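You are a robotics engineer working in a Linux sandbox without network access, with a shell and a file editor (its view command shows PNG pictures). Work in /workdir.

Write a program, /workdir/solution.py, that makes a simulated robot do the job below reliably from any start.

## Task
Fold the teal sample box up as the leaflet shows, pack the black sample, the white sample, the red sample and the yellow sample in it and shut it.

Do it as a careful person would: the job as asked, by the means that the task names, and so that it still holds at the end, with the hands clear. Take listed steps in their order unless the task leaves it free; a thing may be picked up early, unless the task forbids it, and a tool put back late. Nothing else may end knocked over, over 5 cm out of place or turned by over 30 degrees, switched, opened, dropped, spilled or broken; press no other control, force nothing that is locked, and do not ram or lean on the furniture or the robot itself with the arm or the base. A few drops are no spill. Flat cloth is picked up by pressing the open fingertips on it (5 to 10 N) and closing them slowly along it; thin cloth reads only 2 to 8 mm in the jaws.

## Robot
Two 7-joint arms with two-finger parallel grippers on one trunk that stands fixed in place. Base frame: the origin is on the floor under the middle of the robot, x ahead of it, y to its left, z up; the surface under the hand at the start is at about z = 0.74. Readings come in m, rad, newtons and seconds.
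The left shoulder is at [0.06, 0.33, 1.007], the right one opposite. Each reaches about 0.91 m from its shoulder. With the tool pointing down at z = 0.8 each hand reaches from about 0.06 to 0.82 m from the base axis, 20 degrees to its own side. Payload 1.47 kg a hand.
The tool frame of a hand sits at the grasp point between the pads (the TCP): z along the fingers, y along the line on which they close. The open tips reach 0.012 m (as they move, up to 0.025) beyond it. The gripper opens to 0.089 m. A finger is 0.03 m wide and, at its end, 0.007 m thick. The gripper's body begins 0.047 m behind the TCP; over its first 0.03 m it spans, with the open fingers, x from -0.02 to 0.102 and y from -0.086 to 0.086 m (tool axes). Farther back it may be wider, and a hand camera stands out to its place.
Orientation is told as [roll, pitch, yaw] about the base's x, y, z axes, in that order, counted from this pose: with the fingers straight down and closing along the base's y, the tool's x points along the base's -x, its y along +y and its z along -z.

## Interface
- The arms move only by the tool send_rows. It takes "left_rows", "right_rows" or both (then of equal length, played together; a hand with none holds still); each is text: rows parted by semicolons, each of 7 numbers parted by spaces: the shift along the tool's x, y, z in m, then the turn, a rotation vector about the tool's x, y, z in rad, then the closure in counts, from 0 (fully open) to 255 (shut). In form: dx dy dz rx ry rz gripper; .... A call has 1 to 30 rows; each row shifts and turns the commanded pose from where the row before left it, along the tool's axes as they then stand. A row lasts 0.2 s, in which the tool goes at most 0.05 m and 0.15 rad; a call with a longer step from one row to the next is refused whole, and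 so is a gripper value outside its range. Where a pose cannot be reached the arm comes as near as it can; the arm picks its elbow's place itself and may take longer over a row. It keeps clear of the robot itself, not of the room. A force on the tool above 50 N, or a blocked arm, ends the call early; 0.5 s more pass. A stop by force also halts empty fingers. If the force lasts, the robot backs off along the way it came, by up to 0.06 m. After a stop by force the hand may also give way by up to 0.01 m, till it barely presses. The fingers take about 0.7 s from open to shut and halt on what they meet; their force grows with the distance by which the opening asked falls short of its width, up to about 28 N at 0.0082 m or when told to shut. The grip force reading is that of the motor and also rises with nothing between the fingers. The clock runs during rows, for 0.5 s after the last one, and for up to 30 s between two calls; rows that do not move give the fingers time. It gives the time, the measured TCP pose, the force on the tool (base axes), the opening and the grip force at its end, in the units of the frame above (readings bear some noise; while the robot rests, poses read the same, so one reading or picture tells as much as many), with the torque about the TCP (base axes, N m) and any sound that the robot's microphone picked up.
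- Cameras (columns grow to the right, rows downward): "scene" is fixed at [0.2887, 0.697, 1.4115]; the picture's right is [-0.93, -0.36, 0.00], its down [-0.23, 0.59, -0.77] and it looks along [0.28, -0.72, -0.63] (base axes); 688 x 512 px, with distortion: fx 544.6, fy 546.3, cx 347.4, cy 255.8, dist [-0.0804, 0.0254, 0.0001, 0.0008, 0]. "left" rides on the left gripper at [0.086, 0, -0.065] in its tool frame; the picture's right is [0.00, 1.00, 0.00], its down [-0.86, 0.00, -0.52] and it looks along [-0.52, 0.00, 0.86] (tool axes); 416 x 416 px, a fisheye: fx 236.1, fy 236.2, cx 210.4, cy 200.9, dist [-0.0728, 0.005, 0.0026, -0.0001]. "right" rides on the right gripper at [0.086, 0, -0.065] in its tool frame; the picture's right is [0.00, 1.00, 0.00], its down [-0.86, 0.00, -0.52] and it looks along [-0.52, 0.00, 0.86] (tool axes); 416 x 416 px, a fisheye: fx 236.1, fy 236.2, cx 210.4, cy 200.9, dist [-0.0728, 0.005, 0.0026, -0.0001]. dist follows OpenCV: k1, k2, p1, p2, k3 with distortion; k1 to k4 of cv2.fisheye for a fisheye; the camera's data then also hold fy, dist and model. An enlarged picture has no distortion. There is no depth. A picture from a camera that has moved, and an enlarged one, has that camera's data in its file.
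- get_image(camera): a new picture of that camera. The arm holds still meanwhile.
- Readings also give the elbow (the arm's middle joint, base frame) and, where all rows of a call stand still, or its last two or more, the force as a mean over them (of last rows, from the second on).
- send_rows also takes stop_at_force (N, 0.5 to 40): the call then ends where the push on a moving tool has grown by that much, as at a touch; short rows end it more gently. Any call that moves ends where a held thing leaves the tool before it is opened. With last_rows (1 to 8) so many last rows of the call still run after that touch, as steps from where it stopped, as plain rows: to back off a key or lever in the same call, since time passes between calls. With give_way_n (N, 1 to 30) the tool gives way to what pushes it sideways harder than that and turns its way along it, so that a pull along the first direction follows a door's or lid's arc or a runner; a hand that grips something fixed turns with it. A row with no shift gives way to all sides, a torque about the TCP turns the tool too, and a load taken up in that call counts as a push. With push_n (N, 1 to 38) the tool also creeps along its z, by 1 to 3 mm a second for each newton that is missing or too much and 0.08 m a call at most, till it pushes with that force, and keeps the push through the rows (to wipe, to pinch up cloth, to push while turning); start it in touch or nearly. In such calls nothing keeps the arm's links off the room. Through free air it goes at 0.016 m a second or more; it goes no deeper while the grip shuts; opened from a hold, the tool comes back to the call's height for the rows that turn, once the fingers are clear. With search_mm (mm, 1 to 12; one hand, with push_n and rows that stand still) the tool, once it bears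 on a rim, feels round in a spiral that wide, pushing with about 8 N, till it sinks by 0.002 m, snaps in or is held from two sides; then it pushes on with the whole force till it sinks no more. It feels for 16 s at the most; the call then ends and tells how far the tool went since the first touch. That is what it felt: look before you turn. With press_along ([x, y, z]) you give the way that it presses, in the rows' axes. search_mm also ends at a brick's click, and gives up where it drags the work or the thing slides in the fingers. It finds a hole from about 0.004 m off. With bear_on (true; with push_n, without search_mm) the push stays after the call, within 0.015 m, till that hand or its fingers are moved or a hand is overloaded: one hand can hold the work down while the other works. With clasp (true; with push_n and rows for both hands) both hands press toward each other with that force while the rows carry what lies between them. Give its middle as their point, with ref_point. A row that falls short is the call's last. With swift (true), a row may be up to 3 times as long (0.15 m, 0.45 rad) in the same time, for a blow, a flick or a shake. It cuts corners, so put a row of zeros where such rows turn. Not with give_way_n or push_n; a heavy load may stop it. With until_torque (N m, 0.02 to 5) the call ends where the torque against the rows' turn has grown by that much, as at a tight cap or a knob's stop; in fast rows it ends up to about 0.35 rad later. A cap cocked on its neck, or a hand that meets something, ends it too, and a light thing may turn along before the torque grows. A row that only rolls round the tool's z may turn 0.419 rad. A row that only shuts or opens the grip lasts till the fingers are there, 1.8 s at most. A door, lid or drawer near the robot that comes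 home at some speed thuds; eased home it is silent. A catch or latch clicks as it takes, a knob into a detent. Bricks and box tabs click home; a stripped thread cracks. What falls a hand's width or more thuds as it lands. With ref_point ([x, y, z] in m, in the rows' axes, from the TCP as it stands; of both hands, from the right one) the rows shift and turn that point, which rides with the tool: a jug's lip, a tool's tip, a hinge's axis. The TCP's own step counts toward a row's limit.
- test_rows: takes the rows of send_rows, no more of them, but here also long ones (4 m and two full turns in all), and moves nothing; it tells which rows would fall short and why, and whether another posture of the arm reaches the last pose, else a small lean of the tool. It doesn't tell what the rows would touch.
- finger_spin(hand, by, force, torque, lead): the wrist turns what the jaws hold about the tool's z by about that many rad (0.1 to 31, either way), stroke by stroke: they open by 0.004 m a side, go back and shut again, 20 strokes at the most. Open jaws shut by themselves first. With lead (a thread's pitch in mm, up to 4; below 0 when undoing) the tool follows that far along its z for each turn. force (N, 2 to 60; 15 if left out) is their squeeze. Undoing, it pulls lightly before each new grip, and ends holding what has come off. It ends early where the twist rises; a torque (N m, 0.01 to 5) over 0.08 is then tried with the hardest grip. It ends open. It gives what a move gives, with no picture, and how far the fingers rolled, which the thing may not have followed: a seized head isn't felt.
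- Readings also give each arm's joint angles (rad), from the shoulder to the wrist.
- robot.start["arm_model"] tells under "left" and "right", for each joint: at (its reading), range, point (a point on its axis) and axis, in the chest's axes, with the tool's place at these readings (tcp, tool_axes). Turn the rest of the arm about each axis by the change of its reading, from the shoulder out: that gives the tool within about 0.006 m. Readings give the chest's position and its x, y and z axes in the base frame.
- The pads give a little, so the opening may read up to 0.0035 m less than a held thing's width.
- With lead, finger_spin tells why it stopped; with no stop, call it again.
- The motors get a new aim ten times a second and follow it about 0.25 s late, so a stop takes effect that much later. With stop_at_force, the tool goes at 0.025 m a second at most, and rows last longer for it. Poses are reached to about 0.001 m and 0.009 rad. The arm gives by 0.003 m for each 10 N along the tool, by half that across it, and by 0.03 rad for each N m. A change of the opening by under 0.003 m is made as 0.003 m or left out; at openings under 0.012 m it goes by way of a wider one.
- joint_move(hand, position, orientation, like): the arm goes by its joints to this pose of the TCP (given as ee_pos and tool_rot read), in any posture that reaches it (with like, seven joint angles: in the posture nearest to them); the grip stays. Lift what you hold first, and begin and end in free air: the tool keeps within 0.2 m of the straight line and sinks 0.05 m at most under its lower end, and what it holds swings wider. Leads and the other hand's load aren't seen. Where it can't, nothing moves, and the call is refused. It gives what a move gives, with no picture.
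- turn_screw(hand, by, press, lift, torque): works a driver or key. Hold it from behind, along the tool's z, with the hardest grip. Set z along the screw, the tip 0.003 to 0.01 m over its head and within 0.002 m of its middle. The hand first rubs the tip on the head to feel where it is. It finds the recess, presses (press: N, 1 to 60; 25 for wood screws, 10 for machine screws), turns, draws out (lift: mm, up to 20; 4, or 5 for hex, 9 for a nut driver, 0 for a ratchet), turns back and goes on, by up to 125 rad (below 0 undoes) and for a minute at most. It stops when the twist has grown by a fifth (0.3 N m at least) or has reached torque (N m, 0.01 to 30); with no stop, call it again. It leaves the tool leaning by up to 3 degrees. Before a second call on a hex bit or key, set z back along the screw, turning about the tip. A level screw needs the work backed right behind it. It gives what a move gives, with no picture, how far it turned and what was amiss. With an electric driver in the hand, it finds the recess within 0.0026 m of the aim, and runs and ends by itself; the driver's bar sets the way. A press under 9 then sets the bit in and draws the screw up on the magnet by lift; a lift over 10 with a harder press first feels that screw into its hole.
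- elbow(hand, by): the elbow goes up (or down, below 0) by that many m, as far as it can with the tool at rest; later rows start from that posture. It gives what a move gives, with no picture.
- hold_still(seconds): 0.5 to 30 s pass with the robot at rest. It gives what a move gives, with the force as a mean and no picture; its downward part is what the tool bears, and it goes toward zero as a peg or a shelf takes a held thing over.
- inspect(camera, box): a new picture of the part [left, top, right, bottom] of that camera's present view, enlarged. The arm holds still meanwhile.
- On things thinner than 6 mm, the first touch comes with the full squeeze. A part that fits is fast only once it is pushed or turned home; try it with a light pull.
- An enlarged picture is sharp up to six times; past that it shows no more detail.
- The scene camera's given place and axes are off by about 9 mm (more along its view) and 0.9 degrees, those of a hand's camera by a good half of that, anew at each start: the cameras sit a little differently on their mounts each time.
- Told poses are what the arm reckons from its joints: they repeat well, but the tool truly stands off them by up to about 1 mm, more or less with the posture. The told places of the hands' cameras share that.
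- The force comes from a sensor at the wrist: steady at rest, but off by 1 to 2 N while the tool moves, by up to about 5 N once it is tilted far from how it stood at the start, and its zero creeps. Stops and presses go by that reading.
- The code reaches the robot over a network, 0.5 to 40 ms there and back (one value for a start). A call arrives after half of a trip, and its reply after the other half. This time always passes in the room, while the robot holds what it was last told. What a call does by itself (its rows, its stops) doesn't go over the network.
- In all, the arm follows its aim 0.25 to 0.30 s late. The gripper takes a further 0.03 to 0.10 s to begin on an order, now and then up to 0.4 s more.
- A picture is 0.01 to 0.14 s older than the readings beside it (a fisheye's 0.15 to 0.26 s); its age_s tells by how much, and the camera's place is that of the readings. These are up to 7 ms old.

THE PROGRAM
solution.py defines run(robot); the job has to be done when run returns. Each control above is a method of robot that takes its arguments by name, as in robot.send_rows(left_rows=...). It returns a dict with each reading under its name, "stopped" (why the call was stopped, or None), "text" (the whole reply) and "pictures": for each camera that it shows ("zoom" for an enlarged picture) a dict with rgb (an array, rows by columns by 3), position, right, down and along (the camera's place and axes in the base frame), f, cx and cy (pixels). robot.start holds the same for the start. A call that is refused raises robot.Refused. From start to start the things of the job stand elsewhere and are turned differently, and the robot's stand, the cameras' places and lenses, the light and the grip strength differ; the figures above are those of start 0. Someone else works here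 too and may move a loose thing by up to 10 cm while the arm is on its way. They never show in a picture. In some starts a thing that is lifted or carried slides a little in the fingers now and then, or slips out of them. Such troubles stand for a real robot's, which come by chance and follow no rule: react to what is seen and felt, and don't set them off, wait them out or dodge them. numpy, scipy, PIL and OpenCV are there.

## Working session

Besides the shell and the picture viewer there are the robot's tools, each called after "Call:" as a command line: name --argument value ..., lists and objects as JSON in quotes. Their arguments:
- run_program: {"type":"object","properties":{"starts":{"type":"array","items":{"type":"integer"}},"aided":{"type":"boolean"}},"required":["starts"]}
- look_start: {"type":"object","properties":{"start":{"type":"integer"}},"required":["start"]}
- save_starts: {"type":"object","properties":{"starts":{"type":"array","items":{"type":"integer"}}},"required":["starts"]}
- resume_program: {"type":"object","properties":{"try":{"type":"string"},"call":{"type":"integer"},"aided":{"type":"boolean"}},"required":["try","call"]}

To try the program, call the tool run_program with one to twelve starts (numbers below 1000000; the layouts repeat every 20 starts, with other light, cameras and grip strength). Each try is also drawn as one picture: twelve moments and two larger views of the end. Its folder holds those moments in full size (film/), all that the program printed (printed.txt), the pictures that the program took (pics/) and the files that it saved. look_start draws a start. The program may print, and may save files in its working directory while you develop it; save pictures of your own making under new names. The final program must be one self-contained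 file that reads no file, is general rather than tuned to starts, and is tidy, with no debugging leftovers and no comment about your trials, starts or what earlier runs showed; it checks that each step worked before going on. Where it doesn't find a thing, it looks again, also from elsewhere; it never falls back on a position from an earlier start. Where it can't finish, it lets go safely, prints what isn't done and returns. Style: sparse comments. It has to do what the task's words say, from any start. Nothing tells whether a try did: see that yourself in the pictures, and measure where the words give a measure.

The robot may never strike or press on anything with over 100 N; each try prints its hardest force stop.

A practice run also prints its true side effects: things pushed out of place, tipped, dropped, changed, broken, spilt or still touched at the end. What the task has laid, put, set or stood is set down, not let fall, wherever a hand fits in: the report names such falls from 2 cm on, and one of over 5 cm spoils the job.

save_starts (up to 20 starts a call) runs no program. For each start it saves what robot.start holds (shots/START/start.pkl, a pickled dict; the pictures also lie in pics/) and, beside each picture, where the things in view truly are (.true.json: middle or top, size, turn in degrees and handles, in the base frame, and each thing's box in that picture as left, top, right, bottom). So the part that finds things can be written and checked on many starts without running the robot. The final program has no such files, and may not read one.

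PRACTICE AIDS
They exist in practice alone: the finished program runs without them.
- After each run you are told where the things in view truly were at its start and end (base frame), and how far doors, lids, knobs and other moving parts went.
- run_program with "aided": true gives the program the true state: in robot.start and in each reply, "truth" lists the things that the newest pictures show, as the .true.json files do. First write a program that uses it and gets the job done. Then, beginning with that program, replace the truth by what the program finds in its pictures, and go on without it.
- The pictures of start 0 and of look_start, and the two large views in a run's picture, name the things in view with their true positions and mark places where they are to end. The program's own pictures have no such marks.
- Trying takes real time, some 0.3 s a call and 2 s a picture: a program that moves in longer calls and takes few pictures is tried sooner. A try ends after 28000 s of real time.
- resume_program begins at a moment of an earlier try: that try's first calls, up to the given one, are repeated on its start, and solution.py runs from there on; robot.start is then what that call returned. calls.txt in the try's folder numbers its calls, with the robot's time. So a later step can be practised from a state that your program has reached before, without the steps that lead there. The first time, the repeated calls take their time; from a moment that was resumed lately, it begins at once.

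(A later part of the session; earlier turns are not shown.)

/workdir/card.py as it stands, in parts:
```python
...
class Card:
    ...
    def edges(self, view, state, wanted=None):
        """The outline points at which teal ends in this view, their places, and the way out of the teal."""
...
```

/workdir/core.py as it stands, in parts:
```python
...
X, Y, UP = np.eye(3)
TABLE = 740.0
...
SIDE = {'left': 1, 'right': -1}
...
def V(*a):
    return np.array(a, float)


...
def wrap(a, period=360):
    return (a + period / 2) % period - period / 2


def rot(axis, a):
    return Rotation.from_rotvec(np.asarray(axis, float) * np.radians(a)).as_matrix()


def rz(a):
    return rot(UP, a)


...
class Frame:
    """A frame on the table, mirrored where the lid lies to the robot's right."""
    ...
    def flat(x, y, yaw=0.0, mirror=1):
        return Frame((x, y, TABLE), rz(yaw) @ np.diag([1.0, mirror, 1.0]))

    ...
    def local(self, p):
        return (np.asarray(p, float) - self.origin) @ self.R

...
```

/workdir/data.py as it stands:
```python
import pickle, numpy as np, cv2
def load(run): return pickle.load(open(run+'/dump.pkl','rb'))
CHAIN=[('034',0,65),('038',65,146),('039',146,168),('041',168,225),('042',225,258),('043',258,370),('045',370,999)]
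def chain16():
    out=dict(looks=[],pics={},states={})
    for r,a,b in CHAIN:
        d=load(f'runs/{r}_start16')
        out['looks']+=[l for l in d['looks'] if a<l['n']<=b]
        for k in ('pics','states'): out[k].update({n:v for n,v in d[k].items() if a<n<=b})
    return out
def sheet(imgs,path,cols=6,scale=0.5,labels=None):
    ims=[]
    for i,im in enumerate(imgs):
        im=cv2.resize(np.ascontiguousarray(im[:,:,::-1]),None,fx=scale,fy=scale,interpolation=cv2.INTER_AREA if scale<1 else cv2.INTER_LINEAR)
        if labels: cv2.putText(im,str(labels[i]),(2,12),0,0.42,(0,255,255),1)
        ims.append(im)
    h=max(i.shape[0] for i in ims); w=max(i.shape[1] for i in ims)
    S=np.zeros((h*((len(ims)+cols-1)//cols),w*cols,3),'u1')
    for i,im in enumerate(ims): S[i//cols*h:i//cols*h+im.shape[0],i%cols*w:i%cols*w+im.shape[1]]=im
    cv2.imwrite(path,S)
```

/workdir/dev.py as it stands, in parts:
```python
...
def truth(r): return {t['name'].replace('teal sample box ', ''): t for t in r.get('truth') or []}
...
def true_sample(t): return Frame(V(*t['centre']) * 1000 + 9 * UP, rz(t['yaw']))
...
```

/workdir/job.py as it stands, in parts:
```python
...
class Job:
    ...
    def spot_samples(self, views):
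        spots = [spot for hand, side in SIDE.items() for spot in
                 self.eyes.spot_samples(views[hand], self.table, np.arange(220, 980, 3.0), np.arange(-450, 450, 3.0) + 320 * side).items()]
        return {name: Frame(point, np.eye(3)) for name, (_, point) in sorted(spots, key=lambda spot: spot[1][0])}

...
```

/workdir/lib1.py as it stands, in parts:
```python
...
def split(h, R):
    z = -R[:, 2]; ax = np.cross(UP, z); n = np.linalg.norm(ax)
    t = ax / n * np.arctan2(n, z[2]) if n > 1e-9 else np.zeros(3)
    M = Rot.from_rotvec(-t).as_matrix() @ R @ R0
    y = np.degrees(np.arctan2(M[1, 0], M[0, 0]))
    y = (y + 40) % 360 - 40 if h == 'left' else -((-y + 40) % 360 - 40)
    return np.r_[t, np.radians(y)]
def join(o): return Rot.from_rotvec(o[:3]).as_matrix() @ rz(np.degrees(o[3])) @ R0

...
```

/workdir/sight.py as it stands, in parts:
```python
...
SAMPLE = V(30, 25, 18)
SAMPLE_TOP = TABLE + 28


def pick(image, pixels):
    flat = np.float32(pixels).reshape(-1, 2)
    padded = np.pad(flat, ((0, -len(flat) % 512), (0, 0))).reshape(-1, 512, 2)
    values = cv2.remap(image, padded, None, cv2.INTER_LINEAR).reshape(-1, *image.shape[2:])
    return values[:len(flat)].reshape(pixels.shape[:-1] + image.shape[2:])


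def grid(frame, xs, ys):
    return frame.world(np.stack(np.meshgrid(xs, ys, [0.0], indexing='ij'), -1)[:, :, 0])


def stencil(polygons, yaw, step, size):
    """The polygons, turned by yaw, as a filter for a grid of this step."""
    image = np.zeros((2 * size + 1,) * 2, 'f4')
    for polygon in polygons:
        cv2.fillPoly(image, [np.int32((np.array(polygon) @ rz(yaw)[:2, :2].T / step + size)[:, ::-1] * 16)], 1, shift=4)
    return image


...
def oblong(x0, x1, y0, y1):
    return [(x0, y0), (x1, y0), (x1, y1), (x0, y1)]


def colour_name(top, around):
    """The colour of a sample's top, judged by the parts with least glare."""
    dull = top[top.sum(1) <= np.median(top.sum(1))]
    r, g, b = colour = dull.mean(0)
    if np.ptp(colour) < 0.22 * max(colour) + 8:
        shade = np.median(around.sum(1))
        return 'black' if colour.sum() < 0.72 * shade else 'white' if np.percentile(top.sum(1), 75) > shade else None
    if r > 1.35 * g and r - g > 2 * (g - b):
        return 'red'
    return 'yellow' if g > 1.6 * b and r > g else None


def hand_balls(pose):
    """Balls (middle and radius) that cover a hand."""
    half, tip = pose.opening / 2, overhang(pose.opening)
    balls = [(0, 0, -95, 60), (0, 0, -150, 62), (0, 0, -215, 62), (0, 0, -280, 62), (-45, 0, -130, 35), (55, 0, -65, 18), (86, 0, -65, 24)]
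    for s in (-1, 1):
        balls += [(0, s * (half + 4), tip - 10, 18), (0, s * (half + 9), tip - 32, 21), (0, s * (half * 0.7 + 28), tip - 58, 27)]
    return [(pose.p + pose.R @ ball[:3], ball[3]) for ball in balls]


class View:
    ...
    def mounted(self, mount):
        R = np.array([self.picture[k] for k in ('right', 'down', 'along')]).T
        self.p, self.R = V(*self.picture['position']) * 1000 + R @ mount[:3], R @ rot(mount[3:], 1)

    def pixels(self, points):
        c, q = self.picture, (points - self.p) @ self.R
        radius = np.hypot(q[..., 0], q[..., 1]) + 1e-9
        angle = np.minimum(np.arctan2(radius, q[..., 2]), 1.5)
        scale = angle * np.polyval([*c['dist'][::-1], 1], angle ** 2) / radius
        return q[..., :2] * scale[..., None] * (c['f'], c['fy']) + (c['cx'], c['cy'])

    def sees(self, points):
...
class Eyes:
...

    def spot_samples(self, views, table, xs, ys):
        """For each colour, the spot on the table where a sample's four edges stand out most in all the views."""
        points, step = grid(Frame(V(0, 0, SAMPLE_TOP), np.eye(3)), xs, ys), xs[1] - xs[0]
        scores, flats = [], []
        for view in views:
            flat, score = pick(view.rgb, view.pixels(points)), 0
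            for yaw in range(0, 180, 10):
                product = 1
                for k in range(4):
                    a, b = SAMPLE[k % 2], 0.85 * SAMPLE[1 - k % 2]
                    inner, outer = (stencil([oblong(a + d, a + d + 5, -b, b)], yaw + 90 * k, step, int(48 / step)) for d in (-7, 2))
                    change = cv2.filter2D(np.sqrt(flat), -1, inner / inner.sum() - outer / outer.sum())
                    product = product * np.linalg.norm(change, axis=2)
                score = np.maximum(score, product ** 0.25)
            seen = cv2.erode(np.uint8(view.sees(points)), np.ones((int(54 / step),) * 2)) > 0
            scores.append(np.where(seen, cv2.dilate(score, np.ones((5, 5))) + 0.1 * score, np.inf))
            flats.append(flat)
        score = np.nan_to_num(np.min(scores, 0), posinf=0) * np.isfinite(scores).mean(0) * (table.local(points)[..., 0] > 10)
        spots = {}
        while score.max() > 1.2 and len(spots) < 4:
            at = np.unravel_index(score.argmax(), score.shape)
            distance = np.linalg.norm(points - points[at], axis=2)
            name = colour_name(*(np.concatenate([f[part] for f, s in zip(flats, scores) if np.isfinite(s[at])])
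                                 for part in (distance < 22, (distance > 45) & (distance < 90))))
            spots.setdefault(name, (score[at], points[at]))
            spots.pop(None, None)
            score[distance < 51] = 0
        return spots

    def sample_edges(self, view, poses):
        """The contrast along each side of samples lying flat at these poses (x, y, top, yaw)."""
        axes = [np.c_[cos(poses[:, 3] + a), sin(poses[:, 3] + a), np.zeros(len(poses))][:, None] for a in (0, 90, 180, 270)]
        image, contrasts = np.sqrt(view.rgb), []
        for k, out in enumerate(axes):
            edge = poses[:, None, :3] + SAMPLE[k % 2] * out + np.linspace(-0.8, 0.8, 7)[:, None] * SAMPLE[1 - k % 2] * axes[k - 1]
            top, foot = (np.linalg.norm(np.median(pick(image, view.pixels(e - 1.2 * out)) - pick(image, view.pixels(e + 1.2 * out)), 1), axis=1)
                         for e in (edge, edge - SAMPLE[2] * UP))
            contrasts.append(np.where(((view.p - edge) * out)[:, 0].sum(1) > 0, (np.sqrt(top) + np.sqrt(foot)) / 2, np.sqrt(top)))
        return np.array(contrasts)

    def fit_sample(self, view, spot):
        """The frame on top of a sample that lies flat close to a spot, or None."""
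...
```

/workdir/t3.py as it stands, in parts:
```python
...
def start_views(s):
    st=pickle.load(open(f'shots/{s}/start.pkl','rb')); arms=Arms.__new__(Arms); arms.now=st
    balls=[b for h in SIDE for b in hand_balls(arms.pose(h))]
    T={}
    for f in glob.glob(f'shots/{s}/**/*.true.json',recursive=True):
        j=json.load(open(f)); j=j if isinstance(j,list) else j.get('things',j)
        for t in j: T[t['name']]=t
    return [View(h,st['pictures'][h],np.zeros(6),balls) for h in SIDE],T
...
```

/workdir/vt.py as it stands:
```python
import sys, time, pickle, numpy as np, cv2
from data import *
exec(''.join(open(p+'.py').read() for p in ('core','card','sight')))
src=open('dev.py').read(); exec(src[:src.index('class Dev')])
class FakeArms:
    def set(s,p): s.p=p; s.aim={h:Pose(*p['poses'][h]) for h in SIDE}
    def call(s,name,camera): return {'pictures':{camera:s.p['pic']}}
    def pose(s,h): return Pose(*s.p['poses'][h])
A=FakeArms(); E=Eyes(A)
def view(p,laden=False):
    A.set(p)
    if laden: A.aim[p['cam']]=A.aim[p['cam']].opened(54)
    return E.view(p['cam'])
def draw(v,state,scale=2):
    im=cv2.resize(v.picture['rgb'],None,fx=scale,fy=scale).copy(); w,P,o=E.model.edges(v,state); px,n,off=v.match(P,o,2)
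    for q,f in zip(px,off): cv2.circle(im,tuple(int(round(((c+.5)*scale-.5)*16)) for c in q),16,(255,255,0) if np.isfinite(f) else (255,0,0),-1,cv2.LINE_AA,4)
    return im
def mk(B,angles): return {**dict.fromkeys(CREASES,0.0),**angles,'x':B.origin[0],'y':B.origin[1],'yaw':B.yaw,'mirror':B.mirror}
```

Call:
run_program --starts '[26,38,32]' --aided true

```text
start 26: the program ran to its end; ended at 199 s after 152 calls; force stops 0; side effects: none; picture: runs/046_start26/film.png
truly, at the start (base frame, m): teal sample box middle [0.518, -0.021, 0.741], turned -137.0 degrees; black sample middle [0.706, 0.353, 0.761], turned 46.0 degrees; teal sample box inside top [0.519, -0.022, 0.743], turned -137.0 degrees; white sample middle [0.637, 0.419, 0.761], turned 46.0 degrees; red sample middle [0.546, -0.397, 0.761], turned -140.0 degrees; yellow sample middle [0.608, -0.47, 0.761], turned -140.0 degrees; teal sample box right back ear middle [0.506, -0.17, 0.741], turned to 0.0 degrees (shut 90.0, open 0.0); teal sample box right side middle [0.437, -0.097, 0.741], turned to 0.0 degrees (shut 90.0, open 0.0); teal sample box inner wall middle [0.411, 0.092, 0.741], turned to 0.0 degrees (shut 90.0, open 0.0); teal sample box wall top middle [0.43, 0.072, 0.741], turned to -0.0 degrees (shut 90.0, open 0.0); teal sample box left front ear middle [0.528, 0.129, 0.741], turned to -0.0 degrees (shut 90.0, open 0.0); teal sample box front wall middle [0.448, 0.052, 0.741], turned to -0.0 degrees (shut 90.0, open 0.0); teal sample box right lid wing middle [0.581, -0.235, 0.741], turned to 0.0 degrees (shut 90.0, open 0.0); teal sample box right front ear middle [0.367, -0.022, 0.741], turned to -0.0 degrees (shut 90.0, open 0.0); teal sample box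 back wall middle [0.587, -0.094, 0.741], turned to -0.0 degrees (shut 90.0, open 0.0); teal sample box left side middle [0.598, 0.055, 0.741], turned to 0.0 degrees (shut 90.0, open 0.0)
truly, at the end (base frame, m): teal sample box middle [0.36, 0.062, 0.742], turned -175.0 degrees; black sample middle [0.706, 0.353, 0.761], turned 46.0 degrees; teal sample box inside top [0.36, 0.061, 0.743], turned -175.0 degrees; white sample middle [0.637, 0.419, 0.761], turned 46.0 degrees; red sample middle [0.546, -0.397, 0.761], turned -140.0 degrees; yellow sample middle [0.608, -0.47, 0.761], turned -140.0 degrees; teal sample box back wall middle [0.368, -0.038, 0.742], turned to -0.0 degrees (shut 90.0, open 0.0); teal sample box left back ear middle [0.478, -0.028, 0.742], turned to 0.0 degrees (shut 90.0, open 0.0); teal sample box left side middle [0.47, 0.071, 0.742], turned to 0.0 degrees (shut 90.0, open 0.0); teal sample box right back ear middle [0.258, -0.047, 0.742], turned to 0.1 degrees (shut 90.0, open 0.0); teal sample box right side middle [0.25, 0.053, 0.742], turned to 0.0 degrees (shut 90.0, open 0.0); teal sample box lid middle [0.376, -0.133, 0.741], turned to 0.0 degrees (shut 90.0, open 0.0); teal sample box front wall middle [0.351, 0.163, 0.742], turned to 0.0 degrees (shut 90.0, open 0.0); teal sample box left lid wing middle [0.477, -0.128, 0.742], turned to 0.0 degrees (shut 90.0, open 0.0); teal sample box right lid wing middle [0.277, -0.145, 0.742], turned to 0.0 degrees (shut 90.0, open 0.0); teal sample box wall top middle [0.349, 0.19, 0.742], turned to -0.0 degrees (shut 90.0, open 0.0)
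truly, parts that move: teal sample box right back ear turns from 90 (shut) to 0 (open) degrees: 0 at the start, 0 to 0.1 on the way, 0.1 at the end; teal sample box right side turns from 90 (shut) to 0 (open) degrees: 0 at the start, 0 to 0 on the way, 0 at the end; teal sample box inner wall turns from 90 (shut) to 0 (open) degrees: 0 at the start, 0 to 0 on the way, -0 at the end; teal sample box wall top turns from 90 (shut) to 0 (open) degrees: -0 at the start, -0 to -0 on the way, -0 at the end; teal sample box left front ear turns from 90 (shut) to 0 (open) degrees: -0 at the start, -0 to -0 on the way, 0 at the end; teal sample box front wall turns from 90 (shut) to 0 (open) degrees: -0 at the start, -0 to -0 on the way, 0 at the end; teal sample box right lid wing turns from 90 (shut) to 0 (open) degrees: 0 at the start, 0 to 0 on the way, 0 at the end; teal sample box right front ear turns from 90 (shut) to 0 (open) degrees: -0 at the start, -0 to -0 on the way, 0 at the end
[0] set @0
  edge 346.8 0.00 {'w': 702, 'b': 9, 'r': 13, 'y': 15}
  13 in177 y17 43.0 e(7.1 1.0 -0.3) s0.99  | 
  53 in37 y-26 19.4 e(7.3 4.4 -0.5) s0.98  | 
  74 in22 y-56 6.9 e(8.4 2.9 -0.4) s0.98  | 
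  88 in21 y-60 5.6 e(8.5 2.0 -0.3) s0.98  | 
  101 in21 y-60 5.5 e(8.4 2.2 -0.4) s0.98  | 
  114 in20 y-60 5.3 e(9.0 2.3 -0.5) s0.98  | 
  127 in20 y-60 4.7 e(9.2 2.2 -0.4) s0.98  | 
  140 in21 y-61 4.7 e(8.9 1.8 -0.4) s0.98  | 
TROUBLE 152 the blank does not follow the fingers ['set_up', 'set_up', 'drag']

start 38: the program ran to its end; ended at 190 s after 153 calls; force stops 0; side effects: none; picture: runs/046_start38/film.png
truly, at the start (base frame, m): teal sample box middle [0.634, -0.068, 0.741], turned 12.0 degrees; black sample middle [0.789, 0.488, 0.761], turned 129.0 degrees; teal sample box inside top [0.633, -0.067, 0.743], turned 12.0 degrees; white sample middle [0.714, 0.428, 0.761], turned 129.0 degrees; red sample middle [0.694, -0.392, 0.761], turned -63.0 degrees; yellow sample middle [0.78, -0.348, 0.761], turned -63.0 degrees; parts board middle [0.752, 0.458, 0.746], turned 129.0 degrees
truly, at the end (base frame, m): teal sample box middle [0.434, -0.067, 0.742], turned 5.0 degrees; black sample middle [0.789, 0.488, 0.761], turned 129.0 degrees; teal sample box inside top [0.434, -0.065, 0.743], turned 5.0 degrees; white sample middle [0.714, 0.428, 0.761], turned 129.0 degrees; red sample middle [0.694, -0.392, 0.761], turned -63.0 degrees; yellow sample middle [0.78, -0.348, 0.761], turned -63.0 degrees; teal sample box back wall middle [0.425, 0.034, 0.742], turned to -0.0 degrees (shut 90.0, open 0.0); teal sample box right back ear middle [0.535, 0.043, 0.742], turned to 0.0 degrees (shut 90.0, open 0.0); teal sample box left back ear middle [0.315, 0.023, 0.742], turned to 0.0 degrees (shut 90.0, open 0.0); teal sample box right side middle [0.545, -0.057, 0.742], turned to 0.0 degrees (shut 90.0, open 0.0); teal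 sample box left side middle [0.324, -0.077, 0.742], turned to 0.0 degrees (shut 90.0, open 0.0); teal sample box lid middle [0.417, 0.129, 0.741], turned to 0.0 degrees (shut 90.0, open 0.0); teal sample box front wall middle [0.444, -0.167, 0.742], turned to 0.0 degrees (shut 90.0, open 0.0); teal sample box right lid wing middle [0.516, 0.141, 0.742], turned to 0.0 degrees (shut 90.0, open 0.0); teal sample box left lid wing middle [0.316, 0.123, 0.742], turned to 0.0 degrees (shut 90.0, open 0.0); teal sample box wall top middle [0.446, -0.194, 0.742], turned to -0.0 degrees (shut 90.0, open 0.0)
truly, parts that move: teal sample box lid flap turns from 90 (shut) to 0 (open) degrees: 0 at the start, 0 to 0 on the way, 0 at the end; teal sample box left lid wing turns from 90 (shut) to 0 (open) degrees: 0 at the start, 0 to 0 on the way, 0 at the end; teal sample box left front ear turns from 90 (shut) to 0 (open) degrees: -0 at the start, -0 to -0 on the way, 0 at the end; teal sample box inner wall turns from 90 (shut) to 0 (open) degrees: 0 at the start, 0 to 0 on the way, 0 at the end; teal sample box wall top turns from 90 (shut) to 0 (open) degrees: -0 at the start, -0 to -0 on the way, -0 at the end; teal sample box right lid wing turns from 90 (shut) to 0 (open) degrees: 0 at the start, 0 to 0 on the way, 0 at the end; teal sample box lid turns from 90 (shut) to 0 (open) degrees: 0 at the start, 0 to 0 on the way, 0 at the end; teal sample box front wall turns from 90 (shut) to 0 (open) degrees: -0 at the start, -0 to -0 on the way, 0 at the end
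[0] set @0
  edge 404.7 0.00 {'w': 10, 'r': 9, 'y': 10, 'b': 15}
  11 in227 y-62 12.1 e(-1.0 6.7 0.1) s0.99  | 
  49 in63 y-61 8.9 e(0.4 7.8 -0.2) s0.99  | 
  67 in42 y-61 7.0 e(1.5 7.5 0.0) s0.98  | 
  82 in36 y-61 5.8 e(1.2 7.5 0.0) s0.98  | 
  97 in33 y-61 5.6 e(1.8 6.9 0.5) s0.97  | 
  111 in30 y-60 5.5 e(1.3 7.3 0.5) s0.98  | 
  126 in30 y-60 5.6 e(1.4 7.1 0.5) s0.98  | 
  140 in30 y-59 5.5 e(1.3 7.4 0.4) s0.98  | 
TROUBLE 153 the blank does not follow the fingers ['set_up', 'set_up', 'drag']

start 32: the program ran to its end; ended at 342 s after 216 calls; force stops 0; side effects: none; picture: runs/046_start32/film.png
truly, at the start (base frame, m): teal sample box middle [0.43, -0.089, 0.741], turned 3.0 degrees; black sample middle [0.583, 0.238, 0.761], turned -8.0 degrees; teal sample box inside top [0.43, -0.088, 0.743], turned 3.0 degrees; white sample middle [0.596, 0.333, 0.761], turned -8.0 degrees; red sample middle [0.492, -0.441, 0.761], turned 83.0 degrees; yellow sample middle [0.397, -0.429, 0.761], turned 83.0 degrees; parts board middle [0.445, -0.435, 0.746], turned 83.0 degrees; teal sample box inner wall middle [0.44, -0.244, 0.741], turned to 0.0 degrees (shut 90.0, open 0.0); teal sample box wall top middle [0.438, -0.217, 0.741], turned to -0.0 degrees (shut 90.0, open 0.0); teal sample box lid middle [0.418, 0.107, 0.741], turned to 0.0 degrees (shut 90.0, open 0.0); teal sample box right lid wing middle [0.518, 0.116, 0.741], turned to 0.0 degrees (shut 90.0, open 0.0); teal sample box back wall middle [0.424, 0.011, 0.741], turned to -0.0 degrees (shut 90.0, open 0.0); teal sample box front wall middle [0.436, -0.19, 0.741], turned to -0.0 degrees (shut 90.0, open 0.0); teal sample box right front ear middle [0.547, -0.185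, 0.741], turned to -0.0 degrees (shut 90.0, open 0.0); teal sample box right back ear middle [0.534, 0.017, 0.741], turned to 0.0 degrees (shut 90.0, open 0.0); teal sample box lid flap middle [0.413, 0.197, 0.741], turned to 0.0 degrees (shut 90.0, open 0.0)
truly, at the end (base frame, m): teal sample box middle [0.359, -0.062, 0.741], turned 0.0 degrees; black sample middle [0.401, -0.03, 0.752], turned -179.0 degrees; teal sample box inside top [0.359, -0.06, 0.743], turned 0.0 degrees; white sample middle [0.323, -0.034, 0.752], turned -179.0 degrees; red sample middle [0.396, -0.087, 0.752], turned 0.0 degrees; yellow sample middle [0.397, -0.429, 0.761], turned 83.0 degrees; parts board middle [0.445, -0.435, 0.746], turned 83.0 degrees; teal sample box inner wall middle [0.36, -0.217, 0.742], turned to -0.0 degrees (shut 90.0, open 0.0); teal sample box wall top middle [0.359, -0.19, 0.742], turned to -0.0 degrees (shut 90.0, open 0.0); parts board middle [0.59, 0.286, 0.746], turned -8.0 degrees; teal sample box front wall middle [0.359, -0.162, 0.742], turned to 0.1 degrees (shut 90.0, open 0.0); teal sample box right front ear middle [0.47, -0.164, 0.742], turned to 0.0 degrees (shut 90.0, open 0.0); teal sample box left front ear middle [0.249, -0.164, 0.742], turned to 0.0 degrees (shut 90.0, open 0.0); teal sample box right lid wing middle [0.459, 0.138, 0.742], turned to 0.0 degrees (shut 90.0, open 0.0); teal sample box right side middle [0.47, -0.062, 0.742], turned to 0.0 degrees (shut 90.0, open 0.0); teal sample box lid flap middle [0.359, 0.226, 0.742], turned to 0.0 degrees (shut 90.0, open 0.0)
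truly, parts that move: teal sample box inner wall turns from 90 (shut) to 0 (open) degrees: 0 at the start, 0 to 0 on the way, -0 at the end; teal sample box wall top turns from 90 (shut) to 0 (open) degrees: -0 at the start, -0 to -0 on the way, -0 at the end; teal sample box lid turns from 90 (shut) to 0 (open) degrees: 0 at the start, 0 to 0 on the way, -0 at the end; teal sample box right lid wing turns from 90 (shut) to 0 (open) degrees: 0 at the start, 0 to 0 on the way, 0 at the end; teal sample box back wall turns from 90 (shut) to 0 (open) degrees: -0 at the start, -0 to -0 on the way, 0 at the end; teal sample box front wall turns from 90 (shut) to 0 (open) degrees: -0 at the start, -0 to 0.1 on the way, 0.1 at the end; teal sample box right front ear turns from 90 (shut) to 0 (open) degrees: -0 at the start, -0 to -0 on the way, 0 at the end; teal sample box right back ear turns from 90 (shut) to 0 (open) degrees: 0 at the start, 0 to 0.1 on the way, 0.1 at the end
[0] set @0
  edge 252.2 0.00 {'b': 11, 'w': 9, 'r': 7, 'y': 4}
  13 in173 y-87 3.8 e(-5.0 2.3 0.6) s0.99  | 
  45 in52 y-63 4.1 e(-2.1 2.2 0.1) s0.99  | 
  61 in32 y-61 2.0 e(-2.4 2.0 0.1) s0.96  | 
  78 in37 y-63 1.6 e(0.4 0.9 -0.2) s0.96  | 
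  91 in29 y-61 0.7 e(0.4 0.7 -0.1) s0.95  | 
  edge 250.0 0.00 station -60 {'l': [-0.2, 2.8, 4.4, -0.0, -0.8, 0.3], 'r': [-0.0, -1.8, -8.7, 0.2, -0.0, 0.2]}
[1] in @92
  111 in68 y-63 0.4 e(0.1 0.3 0.1) s0.99  | 
  122 in108 y-62 0.1 e(0.4 0.6 0.1) s0.97  | 
[2] packing the black sample @125
  129 (4 calls) moved 11 e [ 1.5 -0.5 -2. ] 1 [2.1 2.6 2.5 1.9]
  *132  F[0 0 0] w59.9
  136 in110 y-64 -0.1 e(1.6 -2.3 -0.1) s0.99  | 
  *139  F[0 0 0] w59.9
  143 in109 y-62 0.0 e(0.4 -0.1 0.0) s1.00  | 
  lies [39. 32. 12.] 0 0
[3] packing the white sample @144
  148 (4 calls) moved 8 e [ 1.7 -0.1  0. ] 0 [2.2 1.4 1.8 1.9]
  *151  F[0 0 0] w59.9
  155 in110 y-66 0.4 e(1.2 -4.2 0.4) s0.99  | 
  *158  F[0 1 1] w59.9
  162 in107 y-58 0.1 e(-1.8 3.6 0.1) s0.99  | 
  lies [-34.  24.  12.] 1 0
[4] packing the red sample @163
  167 (4 calls) moved 7 e [ 0.2 -0.  -1. ] -2 [2.1 1.6 1.5 1.5]
  *170  F[0 0 0] w59.9
  174 in111 y-61 0.2 e(1.4 0.7 0.2) s1.00  | 
  *177  F[0 0 0] w59.9
  181 in107 y-63 0.1 e(-2.2 -1.2 0.1) s1.00  | 
  lies [ 39. -24.  12.] 0 0
[5] packing the yellow sample @182
TROUBLE 216 the yellow sample is not to be found ['<lambda>', '_pack', 'pack', 'reach_for', 'reach_for']
```

```bash
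cd /workdir && python3 - <<'EOF'
from vt import *
d=load('runs/046_start32'); P=d['pics']; ns=[n for n in sorted(P) if n>182]; print([(n,P[n]['cam'][0]) for n in ns])
ims=[P[n]['pic']['rgb'] for n in ns[:4]]
d=load('runs/046_start26'); P=d['pics']; ims+=[P[n]['pic']['rgb'] for n in sorted(P)[:4]]
sheet(ims,'v/a.png',4,1)
vs=[view(P[n]) for n in sorted(P)[:4]]
for h,sd in SIDE.items(): print(E.spot_samples([v for v in vs if v.hand==h],Frame.flat(347,0),np.arange(220,980,3.0),np.arange(-450,450,3.0)+320*sd))
EOF
```

```text
[(184, 'r'), (186, 'r'), (188, 'r'), (192, 'l'), (193, 'r'), (196, 'l'), (197, 'r'), (199, 'r'), (201, 'r'), (203, 'r'), (207, 'l'), (208, 'r'), (211, 'l'), (212, 'r'), (214, 'r'), (216, 'r')]
{'black': (np.float64(4.307173252105713), array([703., 362., 768.])), 'white': (np.float64(1.6092296838760376), array([688., 416., 768.]))}
{'yellow': (np.float64(3.73667311668396), array([ 613., -485.,  768.])), 'red': (np.float64(2.8241190910339355), array([ 550., -410.,  768.])), 'white': (np.float64(2.0544087886810303), array([ 817., -260.,  768.])), 'black': (np.float64(1.7356258630752563), array([ 973., -146.,  768.]))}
```

View /workdir/v/a.png

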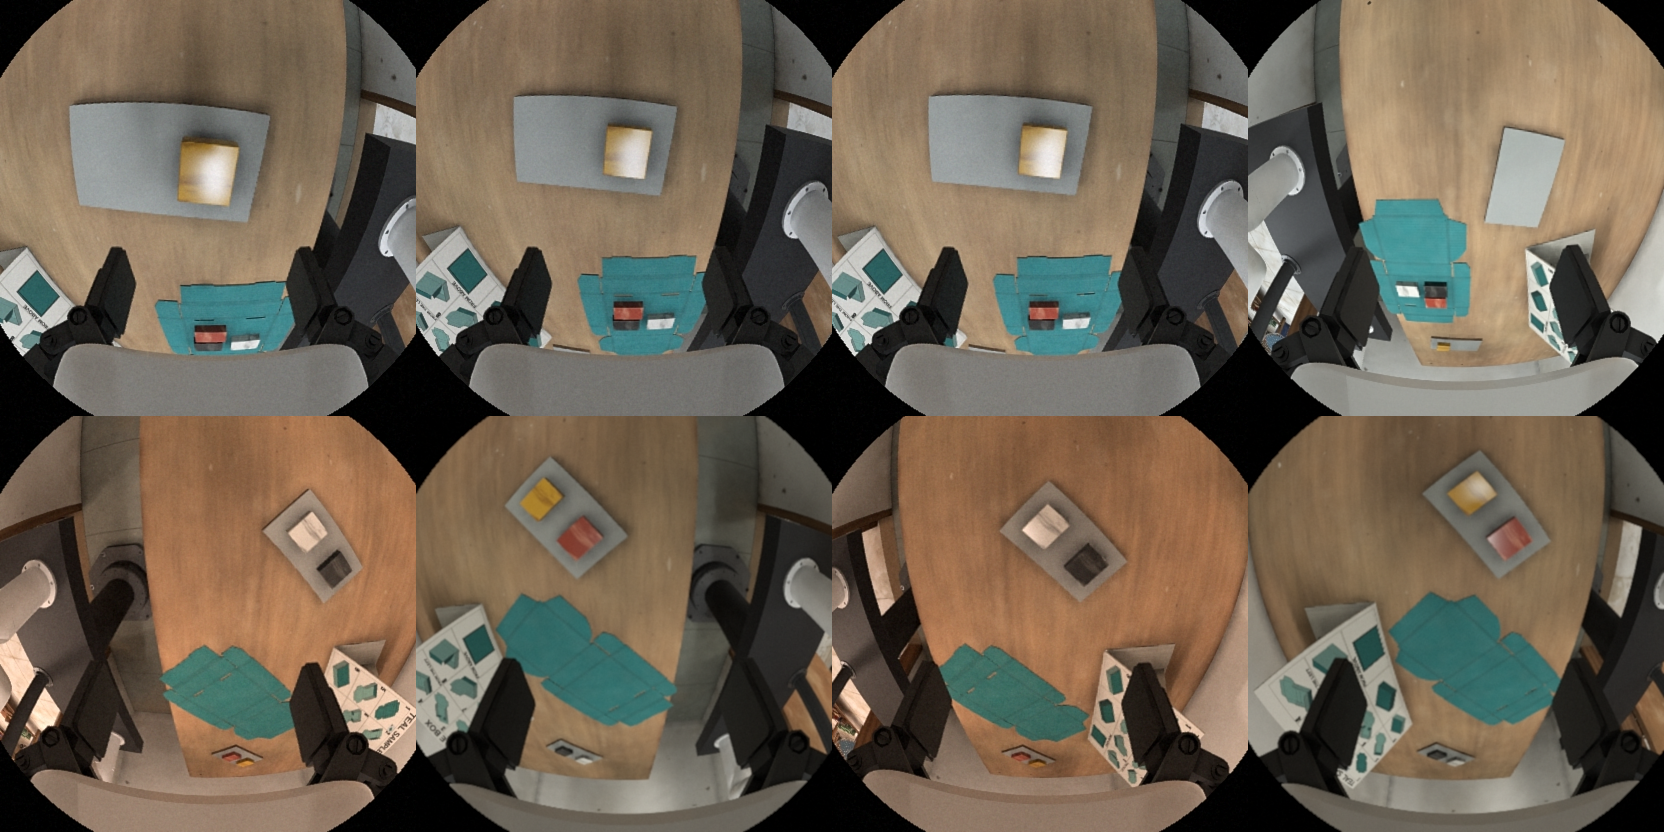

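```bash
cd /workdir && cat > sv.py <<'EOF'
from vt import *
from t3 import start_views
import glob
NAMES=('black','white','red','yellow')
def sample_views(runs):
    for r in runs:
        d=load(r); P=d['pics']; st=d['states']; m=pickle.loads(st[max(st)])['mount'] if st else {}
        E.mount=m or {}
        T={}
        for n in sorted(P): 
            for k,t in truth(P[n]).items(): T.setdefault(k,t)
        for n in sorted(P):
            p=P[n]; T.update(truth(p))
            if p['cam']!='scene' and (n<12 or p['stage'].startswith('pack')): yield r[-7:]+':%d'%n,view(p),dict(T)
EOF
cat > t5.py <<'EOF'
from sv import *
rows={k:[] for k in NAMES}
def items():
    for s in range(20):
        vs,T=start_views(s)
        for v in vs: yield 's%d%s'%(s,v.hand[0]),v,T
    yield from sample_views(sorted(glob.glob('runs/046*'))+['runs/045_start16'])
for tag,v,T in items():
    for k in NAMES:
        if k+' sample' not in T: continue
        tr=true_sample(T[k+' sample']); d=v.p-tr.origin
        if tr.origin[2]>775 or tr.origin[2]<765 or np.hypot(*d[:2])>1.1*d[2]: continue
        pts=grid(Frame(tr.origin,np.eye(3)),np.arange(-90,91,3.),np.arange(-90,91,3.)); r=np.linalg.norm(pts-tr.origin,axis=2)
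        if not v.sees(pts[r<25]).all(): continue
        f=pick(v.rgb,v.pixels(pts)); top=f[r<22]; ar=f[(r>45)&(r<90)]
        dull=top[top.sum(1)<=np.percentile(top.sum(1),35)].mean(0)+8
        rows[k].append((tag,dull[0]/dull[1],dull[1]/dull[2],(dull.sum()-24)/np.median(ar.sum(1)),np.percentile(top.sum(1),75)/np.median(ar.sum(1))))
for k,r in rows.items():
    print(k,len(r))
    for j,nm in enumerate(('r/g','g/b','dull','bright'),1):
        o=sorted(r,key=lambda x:x[j]); print('   ',nm,[(x[0],round(float(x[j]),2)) for x in o[:3]+o[-3:]])
EOF
python3 t5.py
```

```text
black 19
    r/g [('s8l', 0.97), ('start32:9', 0.98), ('start32:127', 0.99), ('s0l', 1.1), ('start26:5', 1.18), ('start26:9', 1.18)]
    g/b [('s8l', 0.97), ('start32:9', 1.01), ('s10l', 1.01), ('s0l', 1.11), ('start26:9', 1.14), ('start26:5', 1.15)]
    dull [('start16:470', 0.3), ('start16:472', 0.33), ('s11l', 0.35), ('start38:7', 0.47), ('start32:9', 0.53), ('start32:127', 0.56)]
    bright [('start16:472', 0.4), ('start16:470', 0.41), ('s11l', 0.49), ('s10l', 0.6), ('start32:9', 0.72), ('start32:127', 1.12)]
white 22
    r/g [('start32:9', 0.99), ('start32:146', 0.99), ('s17l', 0.99), ('start38:7', 1.04), ('start26:5', 1.16), ('start26:9', 1.17)]
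    g/b [('s19l', 1.01), ('start16:470', 1.01), ('start32:9', 1.02), ('start38:7', 1.07), ('start26:5', 1.15), ('start26:9', 1.15)]
    dull [('start32:148', 1.06), ('start32:127', 1.06), ('start16:491', 1.07), ('s13l', 1.44), ('start16:472', 1.46), ('start32:9', 1.53)]
    bright [('start16:491', 1.25), ('start16:489', 1.26), ('start32:127', 1.33), ('s5l', 1.79), ('start26:9', 1.82), ('start16:472', 1.86)]
red 24
    r/g [('start32:165', 1.41), ('start26:10', 1.57), ('start16:510', 1.7), ('s15r', 2.13), ('s0r', 2.15), ('s9r', 2.28)]
    g/b [('start32:165', 1.05), ('start32:6', 1.12), ('start16:510', 1.13), ('s13r', 1.3), ('s0r', 1.31), ('s9r', 1.36)]
    dull [('start16:510', 0.5), ('start16:508', 0.53), ('s13r', 0.57), ('s3r', 0.78), ('start26:10', 0.93), ('start32:165', 0.99)]
    bright [('start16:510', 0.66), ('s13r', 0.69), ('start16:508', 0.76), ('start32:6', 0.97), ('start26:10', 1.07), ('start32:165', 1.95)]
yellow 33
    r/g [('start32:203', 1.1), ('start32:201', 1.1), ('start32:188', 1.11), ('s0r', 1.4), ('s9r', 1.41), ('s13r', 1.41)]
    g/b [('start32:203', 1.18), ('start32:201', 1.18), ('start32:188', 1.21), ('s15r', 2.49), ('s0r', 2.72), ('s9r', 2.85)]
    dull [('start16:529', 0.6), ('start16:527', 0.65), ('s11r', 0.82), ('start32:188', 1.33), ('start32:201', 1.38), ('start32:203', 1.38)]
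    bright [('start16:529', 0.68), ('start16:527', 0.78), ('s12r', 1.0), ('start32:216', 1.8), ('start32:201', 1.81), ('start32:203', 1.82)]
```

```bash
cd /workdir && python3 - <<'EOF'
s=open('sight.py').read()
a=s.index('def colour_name'); b=s.index('def hand_balls')
s=s[:a]+'''def colour_name(top, around):
    """The colour of a sample's top, judged by the part with least glare."""
    r, g, b = top[top.sum(1) <= np.percentile(top.sum(1), 35)].mean(0) + 8
    if r > 1.33 * g and r * b > g * g:
        return 'red'
    if g > 1.33 * b and r > g:
        return 'yellow'
    if max(r / g, g / r, g / b, b / g) < 1.33:
        return 'black' if r + g + b < 0.8 * np.median(around.sum(1)) + 24 else 'white'
    return None


'''+s[b:]
a=s.index('    def spot_samples'); b=s.index('    def sample_edges')
s=s[:a]+'''    def spot_samples(self, views, table, xs, ys):
        """Strength, place and colour of the spots on the table where all the views show a sample's four edges."""
        points, step = grid(Frame(V(0, 0, SAMPLE_TOP), np.eye(3)), xs, ys), xs[1] - xs[0]
        scores, flats = [], []
        for view in views:
            flat, score = pick(view.rgb, view.pixels(points)), 0
            for yaw in range(0, 180, 10):
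                sides = []
                for k in range(4):
                    a, b = SAMPLE[k % 2], 0.85 * SAMPLE[1 - k % 2]
                    inner, outer = (stencil([oblong(a + d, a + d + 5, -b, b)], yaw + 90 * k, step, int(48 / step)) for d in (-7, 2))
                    sides.append(np.linalg.norm(cv2.filter2D(np.sqrt(flat), -1, inner / inner.sum() - outer / outer.sum()), axis=2))
                score = np.maximum(score, np.sqrt(np.min(sides, 0) * np.median(sides, 0)))
            seen = cv2.erode(np.uint8(view.sees(points)), np.ones((int(54 / step),) * 2)) > 0
            scores.append(np.where(seen, cv2.dilate(score, np.ones((7, 7))) + 0.1 * score, np.inf))
            flats.append(flat)
        score = np.nan_to_num(np.min(scores, 0), posinf=0) * np.isfinite(scores).mean(0) ** 0.5 * (table.local(points)[..., 0] > 10)
        spots = []
        while score.max() > 1.0 and len(spots) < 8:
            at = np.unravel_index(score.argmax(), score.shape)
            distance = np.linalg.norm(points - points[at], axis=2)
            top, around = min(((flat[distance < 20], flat[(distance > 45) & (distance < 90)]) for flat, s in zip(flats, scores) if np.isfinite(s[at])),
                              key=lambda parts: parts[0].mean() / parts[1].mean())
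            spots.append((score[at], points[at], colour_name(top, around)))
            score[distance < 51] = 0
        return spots

'''+s[b:]
open('sight.py','w').write(s)
EOF
cat > t6.py <<'EOF'
from sv import *
def report(tag,spots,T):
    out=[]; fp=[]
    for sc,p,c in spots:
        k=[k for k in NAMES if k+' sample' in T and np.linalg.norm((true_sample(T[k+' sample']).origin-p)[:2])<28]
        if k: out.append('%s%s%.1f/%d'%(k[0][0],'' if c==k[0] else '!%s'%c,sc,np.linalg.norm((true_sample(T[k[0]+' sample']).origin-p)[:2])))
        elif c: fp.append('%s%.1f'%(c[0],sc))
    print(tag,' '.join(out),'FP',' '.join(fp[:3]))
for r in sys.argv[1:]:
    L=list(sample_views([r])); d=load(r); st=d['states']; TB=Frame(*pickle.loads(st[max(st)])['table'])
    for h,sd in SIDE.items():
        vs=[v for t,v,T in L[:4] if v.hand==h]
        for v in vs: v.mounted(np.zeros(6))
        report(r[-7:]+h[0],E.spot_samples(vs,TB,np.arange(220,980,3.0),np.arange(-450,450,3.0)+320*sd),L[3][2])
    for t,v,T in L[4:]:
        if abs(v.p[1])<220 or v.p[2]>1050: continue
        c=v.p+v.R[:,2]*(v.p[2]-770)/-v.R[2,2]; sp=np.arange(-170,171,2.5); report(t,E.spot_samples([v],TB,c[0]+sp,c[1]+sp),T)
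EOF
python3 t6.py runs/046*
```

```text
start26l w4.6/9 b3.8/12 FP b1.4 b1.4 w1.4
start26r y3.5/15 r2.4/13 FP w1.7 w1.6 w1.6
start32l b4.6/11 w4.4/9 FP b1.5 w1.5 w1.4
start32r y3.3/4 r2.3/7 FP w1.6 w1.6
start32:127 b5.7/2 w5.2/2 FP w1.7 b1.6 b1.6
start32:129 b6.4/2 w4.5/1 FP b2.0 b1.7 w1.6
start32:146 w5.4/2 FP b1.2 w1.2 b1.1
start32:148 w2.6/1 FP w1.6 b1.3 b1.2
start32:165 y4.8/1 r3.1/6 FP b1.8 b1.5 w1.1
start32:167 r2.8/2 y2.8/7 FP y3.3 b1.5 b1.2
start32:184 y!white3.5/4 FP b1.7 b1.6 b1.4
start32:186 y!white4.2/0 FP b1.3 b1.2
start32:188 y!white4.4/0 FP b1.3 b1.3 b1.1
start32:199 y!white3.3/2 FP b1.5 b1.3 b1.3
start32:201 y!white4.5/1 FP b1.5 b1.2 w1.2
start32:203 y!white4.4/0 FP b1.3 w1.2 b1.1
start32:214 y!white3.4/2 FP b1.5 b1.3 b1.2
start32:216 y!white4.3/2 FP b1.2 w1.2 b1.1
start38l w4.3/9 b3.0/15 FP w2.2 w1.8 b1.6
start38r y3.0/7 r2.8/9 FP b1.4 w1.0 w1.0
```

```bash
cd /workdir && cat > t7.py <<'EOF'
from sv import *
for r,ns in (('runs/045_start16',(479,498,517,536,486,505,524,543)),('runs/046_start32',(136,155,174,143,162,181))):
    d=load(r); P=d['pics']; st=d['states']; E.mount=pickle.loads(st[max(st)])['mount'] or pickle.load(open('v/mount16.pkl','rb'))
    for n in ns:
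        p=P[n]; k=p['stage'].split()[2]; tr=true_sample(truth(p)[k+' sample']); v=view(p); out=[]
        for off in ((0,0,0),(0,7,-5),(3,-7,5)):
            f=E.fit_sample(v,tr.origin+off); out.append(None if f is None else (np.round(f.origin-tr.origin).astype(int).tolist(),round(wrap(f.yaw-tr.yaw,180))))
        print(n,k,out,np.round(E.last,1))
EOF
python3 t7.py
```

```text
479 black [([-2, 0, -1], -1), None, ([0, -12, 3], 90)] [1.7 0.7 1.4 1.7]
498 white [([-2, 0, 0], 2), ([-2, -2, 1], 2), ([-2, -22, 9], -90)] [1.8 2.1 0.8 2.2]
517 red [([-2, 0, 0], 1), ([-2, 0, 0], 1), ([-2, -22, 11], -89)] [1.9 1.6 1.5 1.2]
536 yellow [([-2, 0, 1], 1), ([-2, 2, 0], 0), ([-2, -21, 12], -88)] [1.5 2.  1.5 1.7]
486 black [([0, 0, -2], 0), ([-1, 0, -2], 0), ([0, 0, -1], 0)] [1.4 1.9 1.4 1.7]
505 white [([-2, 0, 3], 0), ([-2, -1, 4], 0), ([-1, -1, 4], 0)] [3.  2.2 3.2 3.3]
524 red [([-1, -2, 4], -2), ([-1, -2, 4], -2), ([-1, -2, 4], -2)] [1.8 2.7 2.  2.1]
543 yellow [([-1, 4, 5], 2), ([-1, -1, 3], 0), ([0, 4, 5], 1)] [2.4 2.9 2.2 1.7]
136 black [([0, 2, 0], 0), None, ([0, 2, 0], 0)] [1.8 2.4 1.6 1.9]
155 white [([-1, 0, 1], 2), None, ([-1, 0, 1], 2)] [2.  1.3 2.3 1.8]
174 red [([2, 0, 0], -2), ([1, 2, -1], 0), None] [2.1 1.5 1.9 0.6]
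143 black [([0, 0, -1], 0), ([0, 0, -1], 0), ([0, 0, -2], 0)] [1.5 1.5 1.6 1.6]
162 white [([-1, 2, 2], 0), ([-1, 2, 2], 0), ([-1, 2, 2], 0)] [3.  2.5 2.9 2. ]
181 red [([-1, -2, 2], -1), ([-1, -2, 2], 0), ([-1, -2, 2], -1)] [1.8 2.7 2.1 2. ]
```

```bash
cd /workdir && python3 - <<'EOF'
s=open('sight.py').read()
a=s.index('    def sample_edges')
s=s[:a]+'''    def best_sample(self, view, tops, turns):
        """Of these poses of a sample, the one whose edges are clearest in the picture, and the clearness of its weakest side."""
        image, sides = np.sqrt(view.rgb), []
        for k in range(4):
            out, along, up = (turns @ (rz(90 * k) @ e) for e in np.eye(3))
            middle = tops + SAMPLE[k % 2] * out
            edge = middle + np.linspace(-0.8, 0.8, 7)[:, None, None] * SAMPLE[1 - k % 2] * along
            top, foot = (np.linalg.norm(np.median(pick(image, view.pixels(e - 1.2 * out)) - pick(image, view.pixels(e + 1.2 * out)), 0), axis=1) ** 0.5
                         for e in (edge, edge - SAMPLE[2] * up))
            sides.append(np.where(((view.p - middle) * out).sum(1) > 0, (top + foot) / 2, top))
        k = np.sum(sides, 0).argmax()
        return Frame(tops[k], turns[k]), np.min(sides, 0)[k]

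    def fit_sample(self, view, sample, moves, axis, rounds):
        """Search, ever more finely, along the moves and about the axis; each round lists a span and a step for each."""
        for ranges in rounds:
            *amounts, angles = (a.reshape(-1, 1) for a in np.meshgrid(*(np.arange(-span, span + step / 2, step) for span, step in ranges)))
            turns = Rotation.from_rotvec(np.radians(angles) * axis).as_matrix() @ sample.R
            sample, clearness = self.best_sample(view, sample.origin + np.hstack(amounts) @ moves, turns)
        self.last = clearness
        return sample if clearness > 0.7 else None

    def lying_sample(self, view, spot):
        """The frame on top of a sample that lies flat close to a spot, or None."""
        moves = np.array([X, Y, (view.p - spot) / (view.p - spot)[2]])
        return self.fit_sample(view, Frame(spot, np.eye(3)), moves, UP, (
            ((12, 2), (12, 2), (9, 9), (90, 6)), ((3, 1), (3, 1), (12, 2), (4, 2)), ((1, 0.5), (1, 0.5), (2, 1), (2, 0.5))))

    def held_sample(self, view, sample):
        """The frame of a sample in the fingers, where it may have slid or swung."""
        return self.fit_sample(view, sample, sample.R.T, sample.R[:, 0], (
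            ((3, 3), (18, 1.5), (15, 1.5), (24, 6)), ((2, 1), (3, 0.75), (3, 0.75), (6, 1.5))))

    def find_sample(self, view, name, table, near):
        """The sample that lies where it was last seen, or else one of its colour close by."""
        span = np.arange(-170, 171, 2.5)
        spots = self.spot_samples([view], table, near[0] + span, near[1] + span)
        stayed = [point for strength, point, _ in spots if strength > 1.5 and np.linalg.norm(point - near) < 28]
        for point in stayed + [point for strength, point, colour in spots if colour == name and strength > SURE[name]]:
            sample = self.lying_sample(view, point)
            if sample and self.last > 0.9:
                return sample
        return None
'''
s=s.replace("SAMPLE_TOP = TABLE + 28\n","SAMPLE_TOP = TABLE + 28\nSURE = {'black': 2.4, 'white': 2.4, 'red': 1.5, 'yellow': 1.5}\n")
open('sight.py','w').write(s)
EOF
cat > t7.py <<'EOF'
from sv import *
for r,ns in (('runs/045_start16',(479,498,517,536)),('runs/046_start32',(136,155,174))):
    d=load(r); P=d['pics']; st=d['states']; E.mount=pickle.loads(st[max(st)])['mount'] or pickle.load(open('v/mount16.pkl','rb'))
    for n in ns:
        p=P[n]; k=p['stage'].split()[2]; tr=true_sample(truth(p)[k+' sample']); v=view(p); out=[]; t=time.time()
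        for off,a in (((0,0,0),0),((0,7,-5),10),((2,-11,9),-15)):
            f=E.held_sample(v,Frame(tr.origin+off,rot(tr.R[:,0],a)@tr.R)); out.append(None if f is None else (np.round(f.origin-tr.origin).astype(int).tolist(),round(np.degrees(np.arcsin(f.R[2,1]))),round(float(E.last),1)))
        print(n,k,out,'%.1fs'%((time.time()-t)/3))
for tag,v,T in sample_views(['runs/045_start16','runs/046_start32']):
    if v.p[2]>1050: continue
    for k in NAMES:
        if k+' sample' not in T: continue
        tr=true_sample(T[k+' sample']); 
        if tr.origin[2]>775 or np.linalg.norm((tr.origin-v.p)[:2])>100 or not E.mount: continue
        f=E.find_sample(v,k,Frame.flat(250,0),tr.origin+(8,-8,0)); c=E.last; g=E.find_sample(v,k,Frame.flat(250,0),tr.origin+(60,-70,0))
        print(tag,k,f and (np.round(f.origin-tr.origin).astype(int).tolist(),round(wrap(f.yaw-tr.yaw,180))),np.round(c,1),g and int(np.linalg.norm(g.origin-tr.origin)),end='; ')
EOF
python3 t7.py
```

```text
479 black [([-2, -8, -2], -13, 1.2), ([-4, 4, -4], -2, 1.2), None] 0.2s
498 white [([-2, -1, 0], -2, 1.7), ([-2, 0, -1], -2, 1.7), ([-2, 0, 0], -2, 1.7)] 0.2s
517 red [([0, -12, 4], 9, 0.9), ([0, -12, 3], 10, 0.8), ([-2, 0, -1], 1, 1.4)] 0.2s
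536 yellow [([-2, 2, 0], 0, 1.6), ([-1, 3, -13], 37, 1.1), ([-2, -9, 0], 12, 1.4)] 0.2s
136 black [([-1, 2, 0], 0, 1.5), ([-1, 2, 0], -1, 1.4), ([-1, 2, 0], 0, 1.5)] 0.2s
155 white [([0, -1, 3], -4, 1.8), ([0, 0, 2], -5, 1.8), ([0, -1, 3], -4, 1.8)] 0.2s
174 red [([2, -2, -6], 21, 1.1), ([0, 5, -4], 2, 1.2), ([4, -15, 9], 5, 0.8)] 0.2s
start32:127 black ([2, 0, -2], 2) 2.0 2; start32:127 white ([1, 2, -1], 0) 2.4 2; start32:129 black ([2, 0, -2], 1) 1.9 2; start32:129 white ([4, 2, 6], 0) 1.1 7; start32:143 black ([0, 0, -1], 0) 1.5 1; start32:146 white ([2, 0, 0], 0) 2.0 2; start32:148 white ([2, -1, -1], 0) 1.4 2; start32:162 white ([-1, 2, 2], 0) 2.1 3; start32:165 red ([4, 1, -1], -1) 1.3 4; start32:167 red ([0, 0, -1], -2) 1.5 1; start32:181 red ([-1, -2, 2], -1) 1.8 2; start32:184 yellow ([3, 1, -4], 0) 1.5 None; start32:186 yellow ([-1, 2, -5], 0) 1.5 None; start32:188 yellow ([1, 1, -6], 0) 1.5 None; start32:199 yellow ([1, 1, -3], 1) 1.2 None; start32:201 yellow ([0, 1, -5], 0) 1.5 None; start32:203 yellow ([1, 1, -5], 0) 1.6 None; start32:214 yellow ([0, 0, -4], 0) 1.3 None; start32:216 yellow ([-1, 1, -5], 0) 1.4 None; 
```

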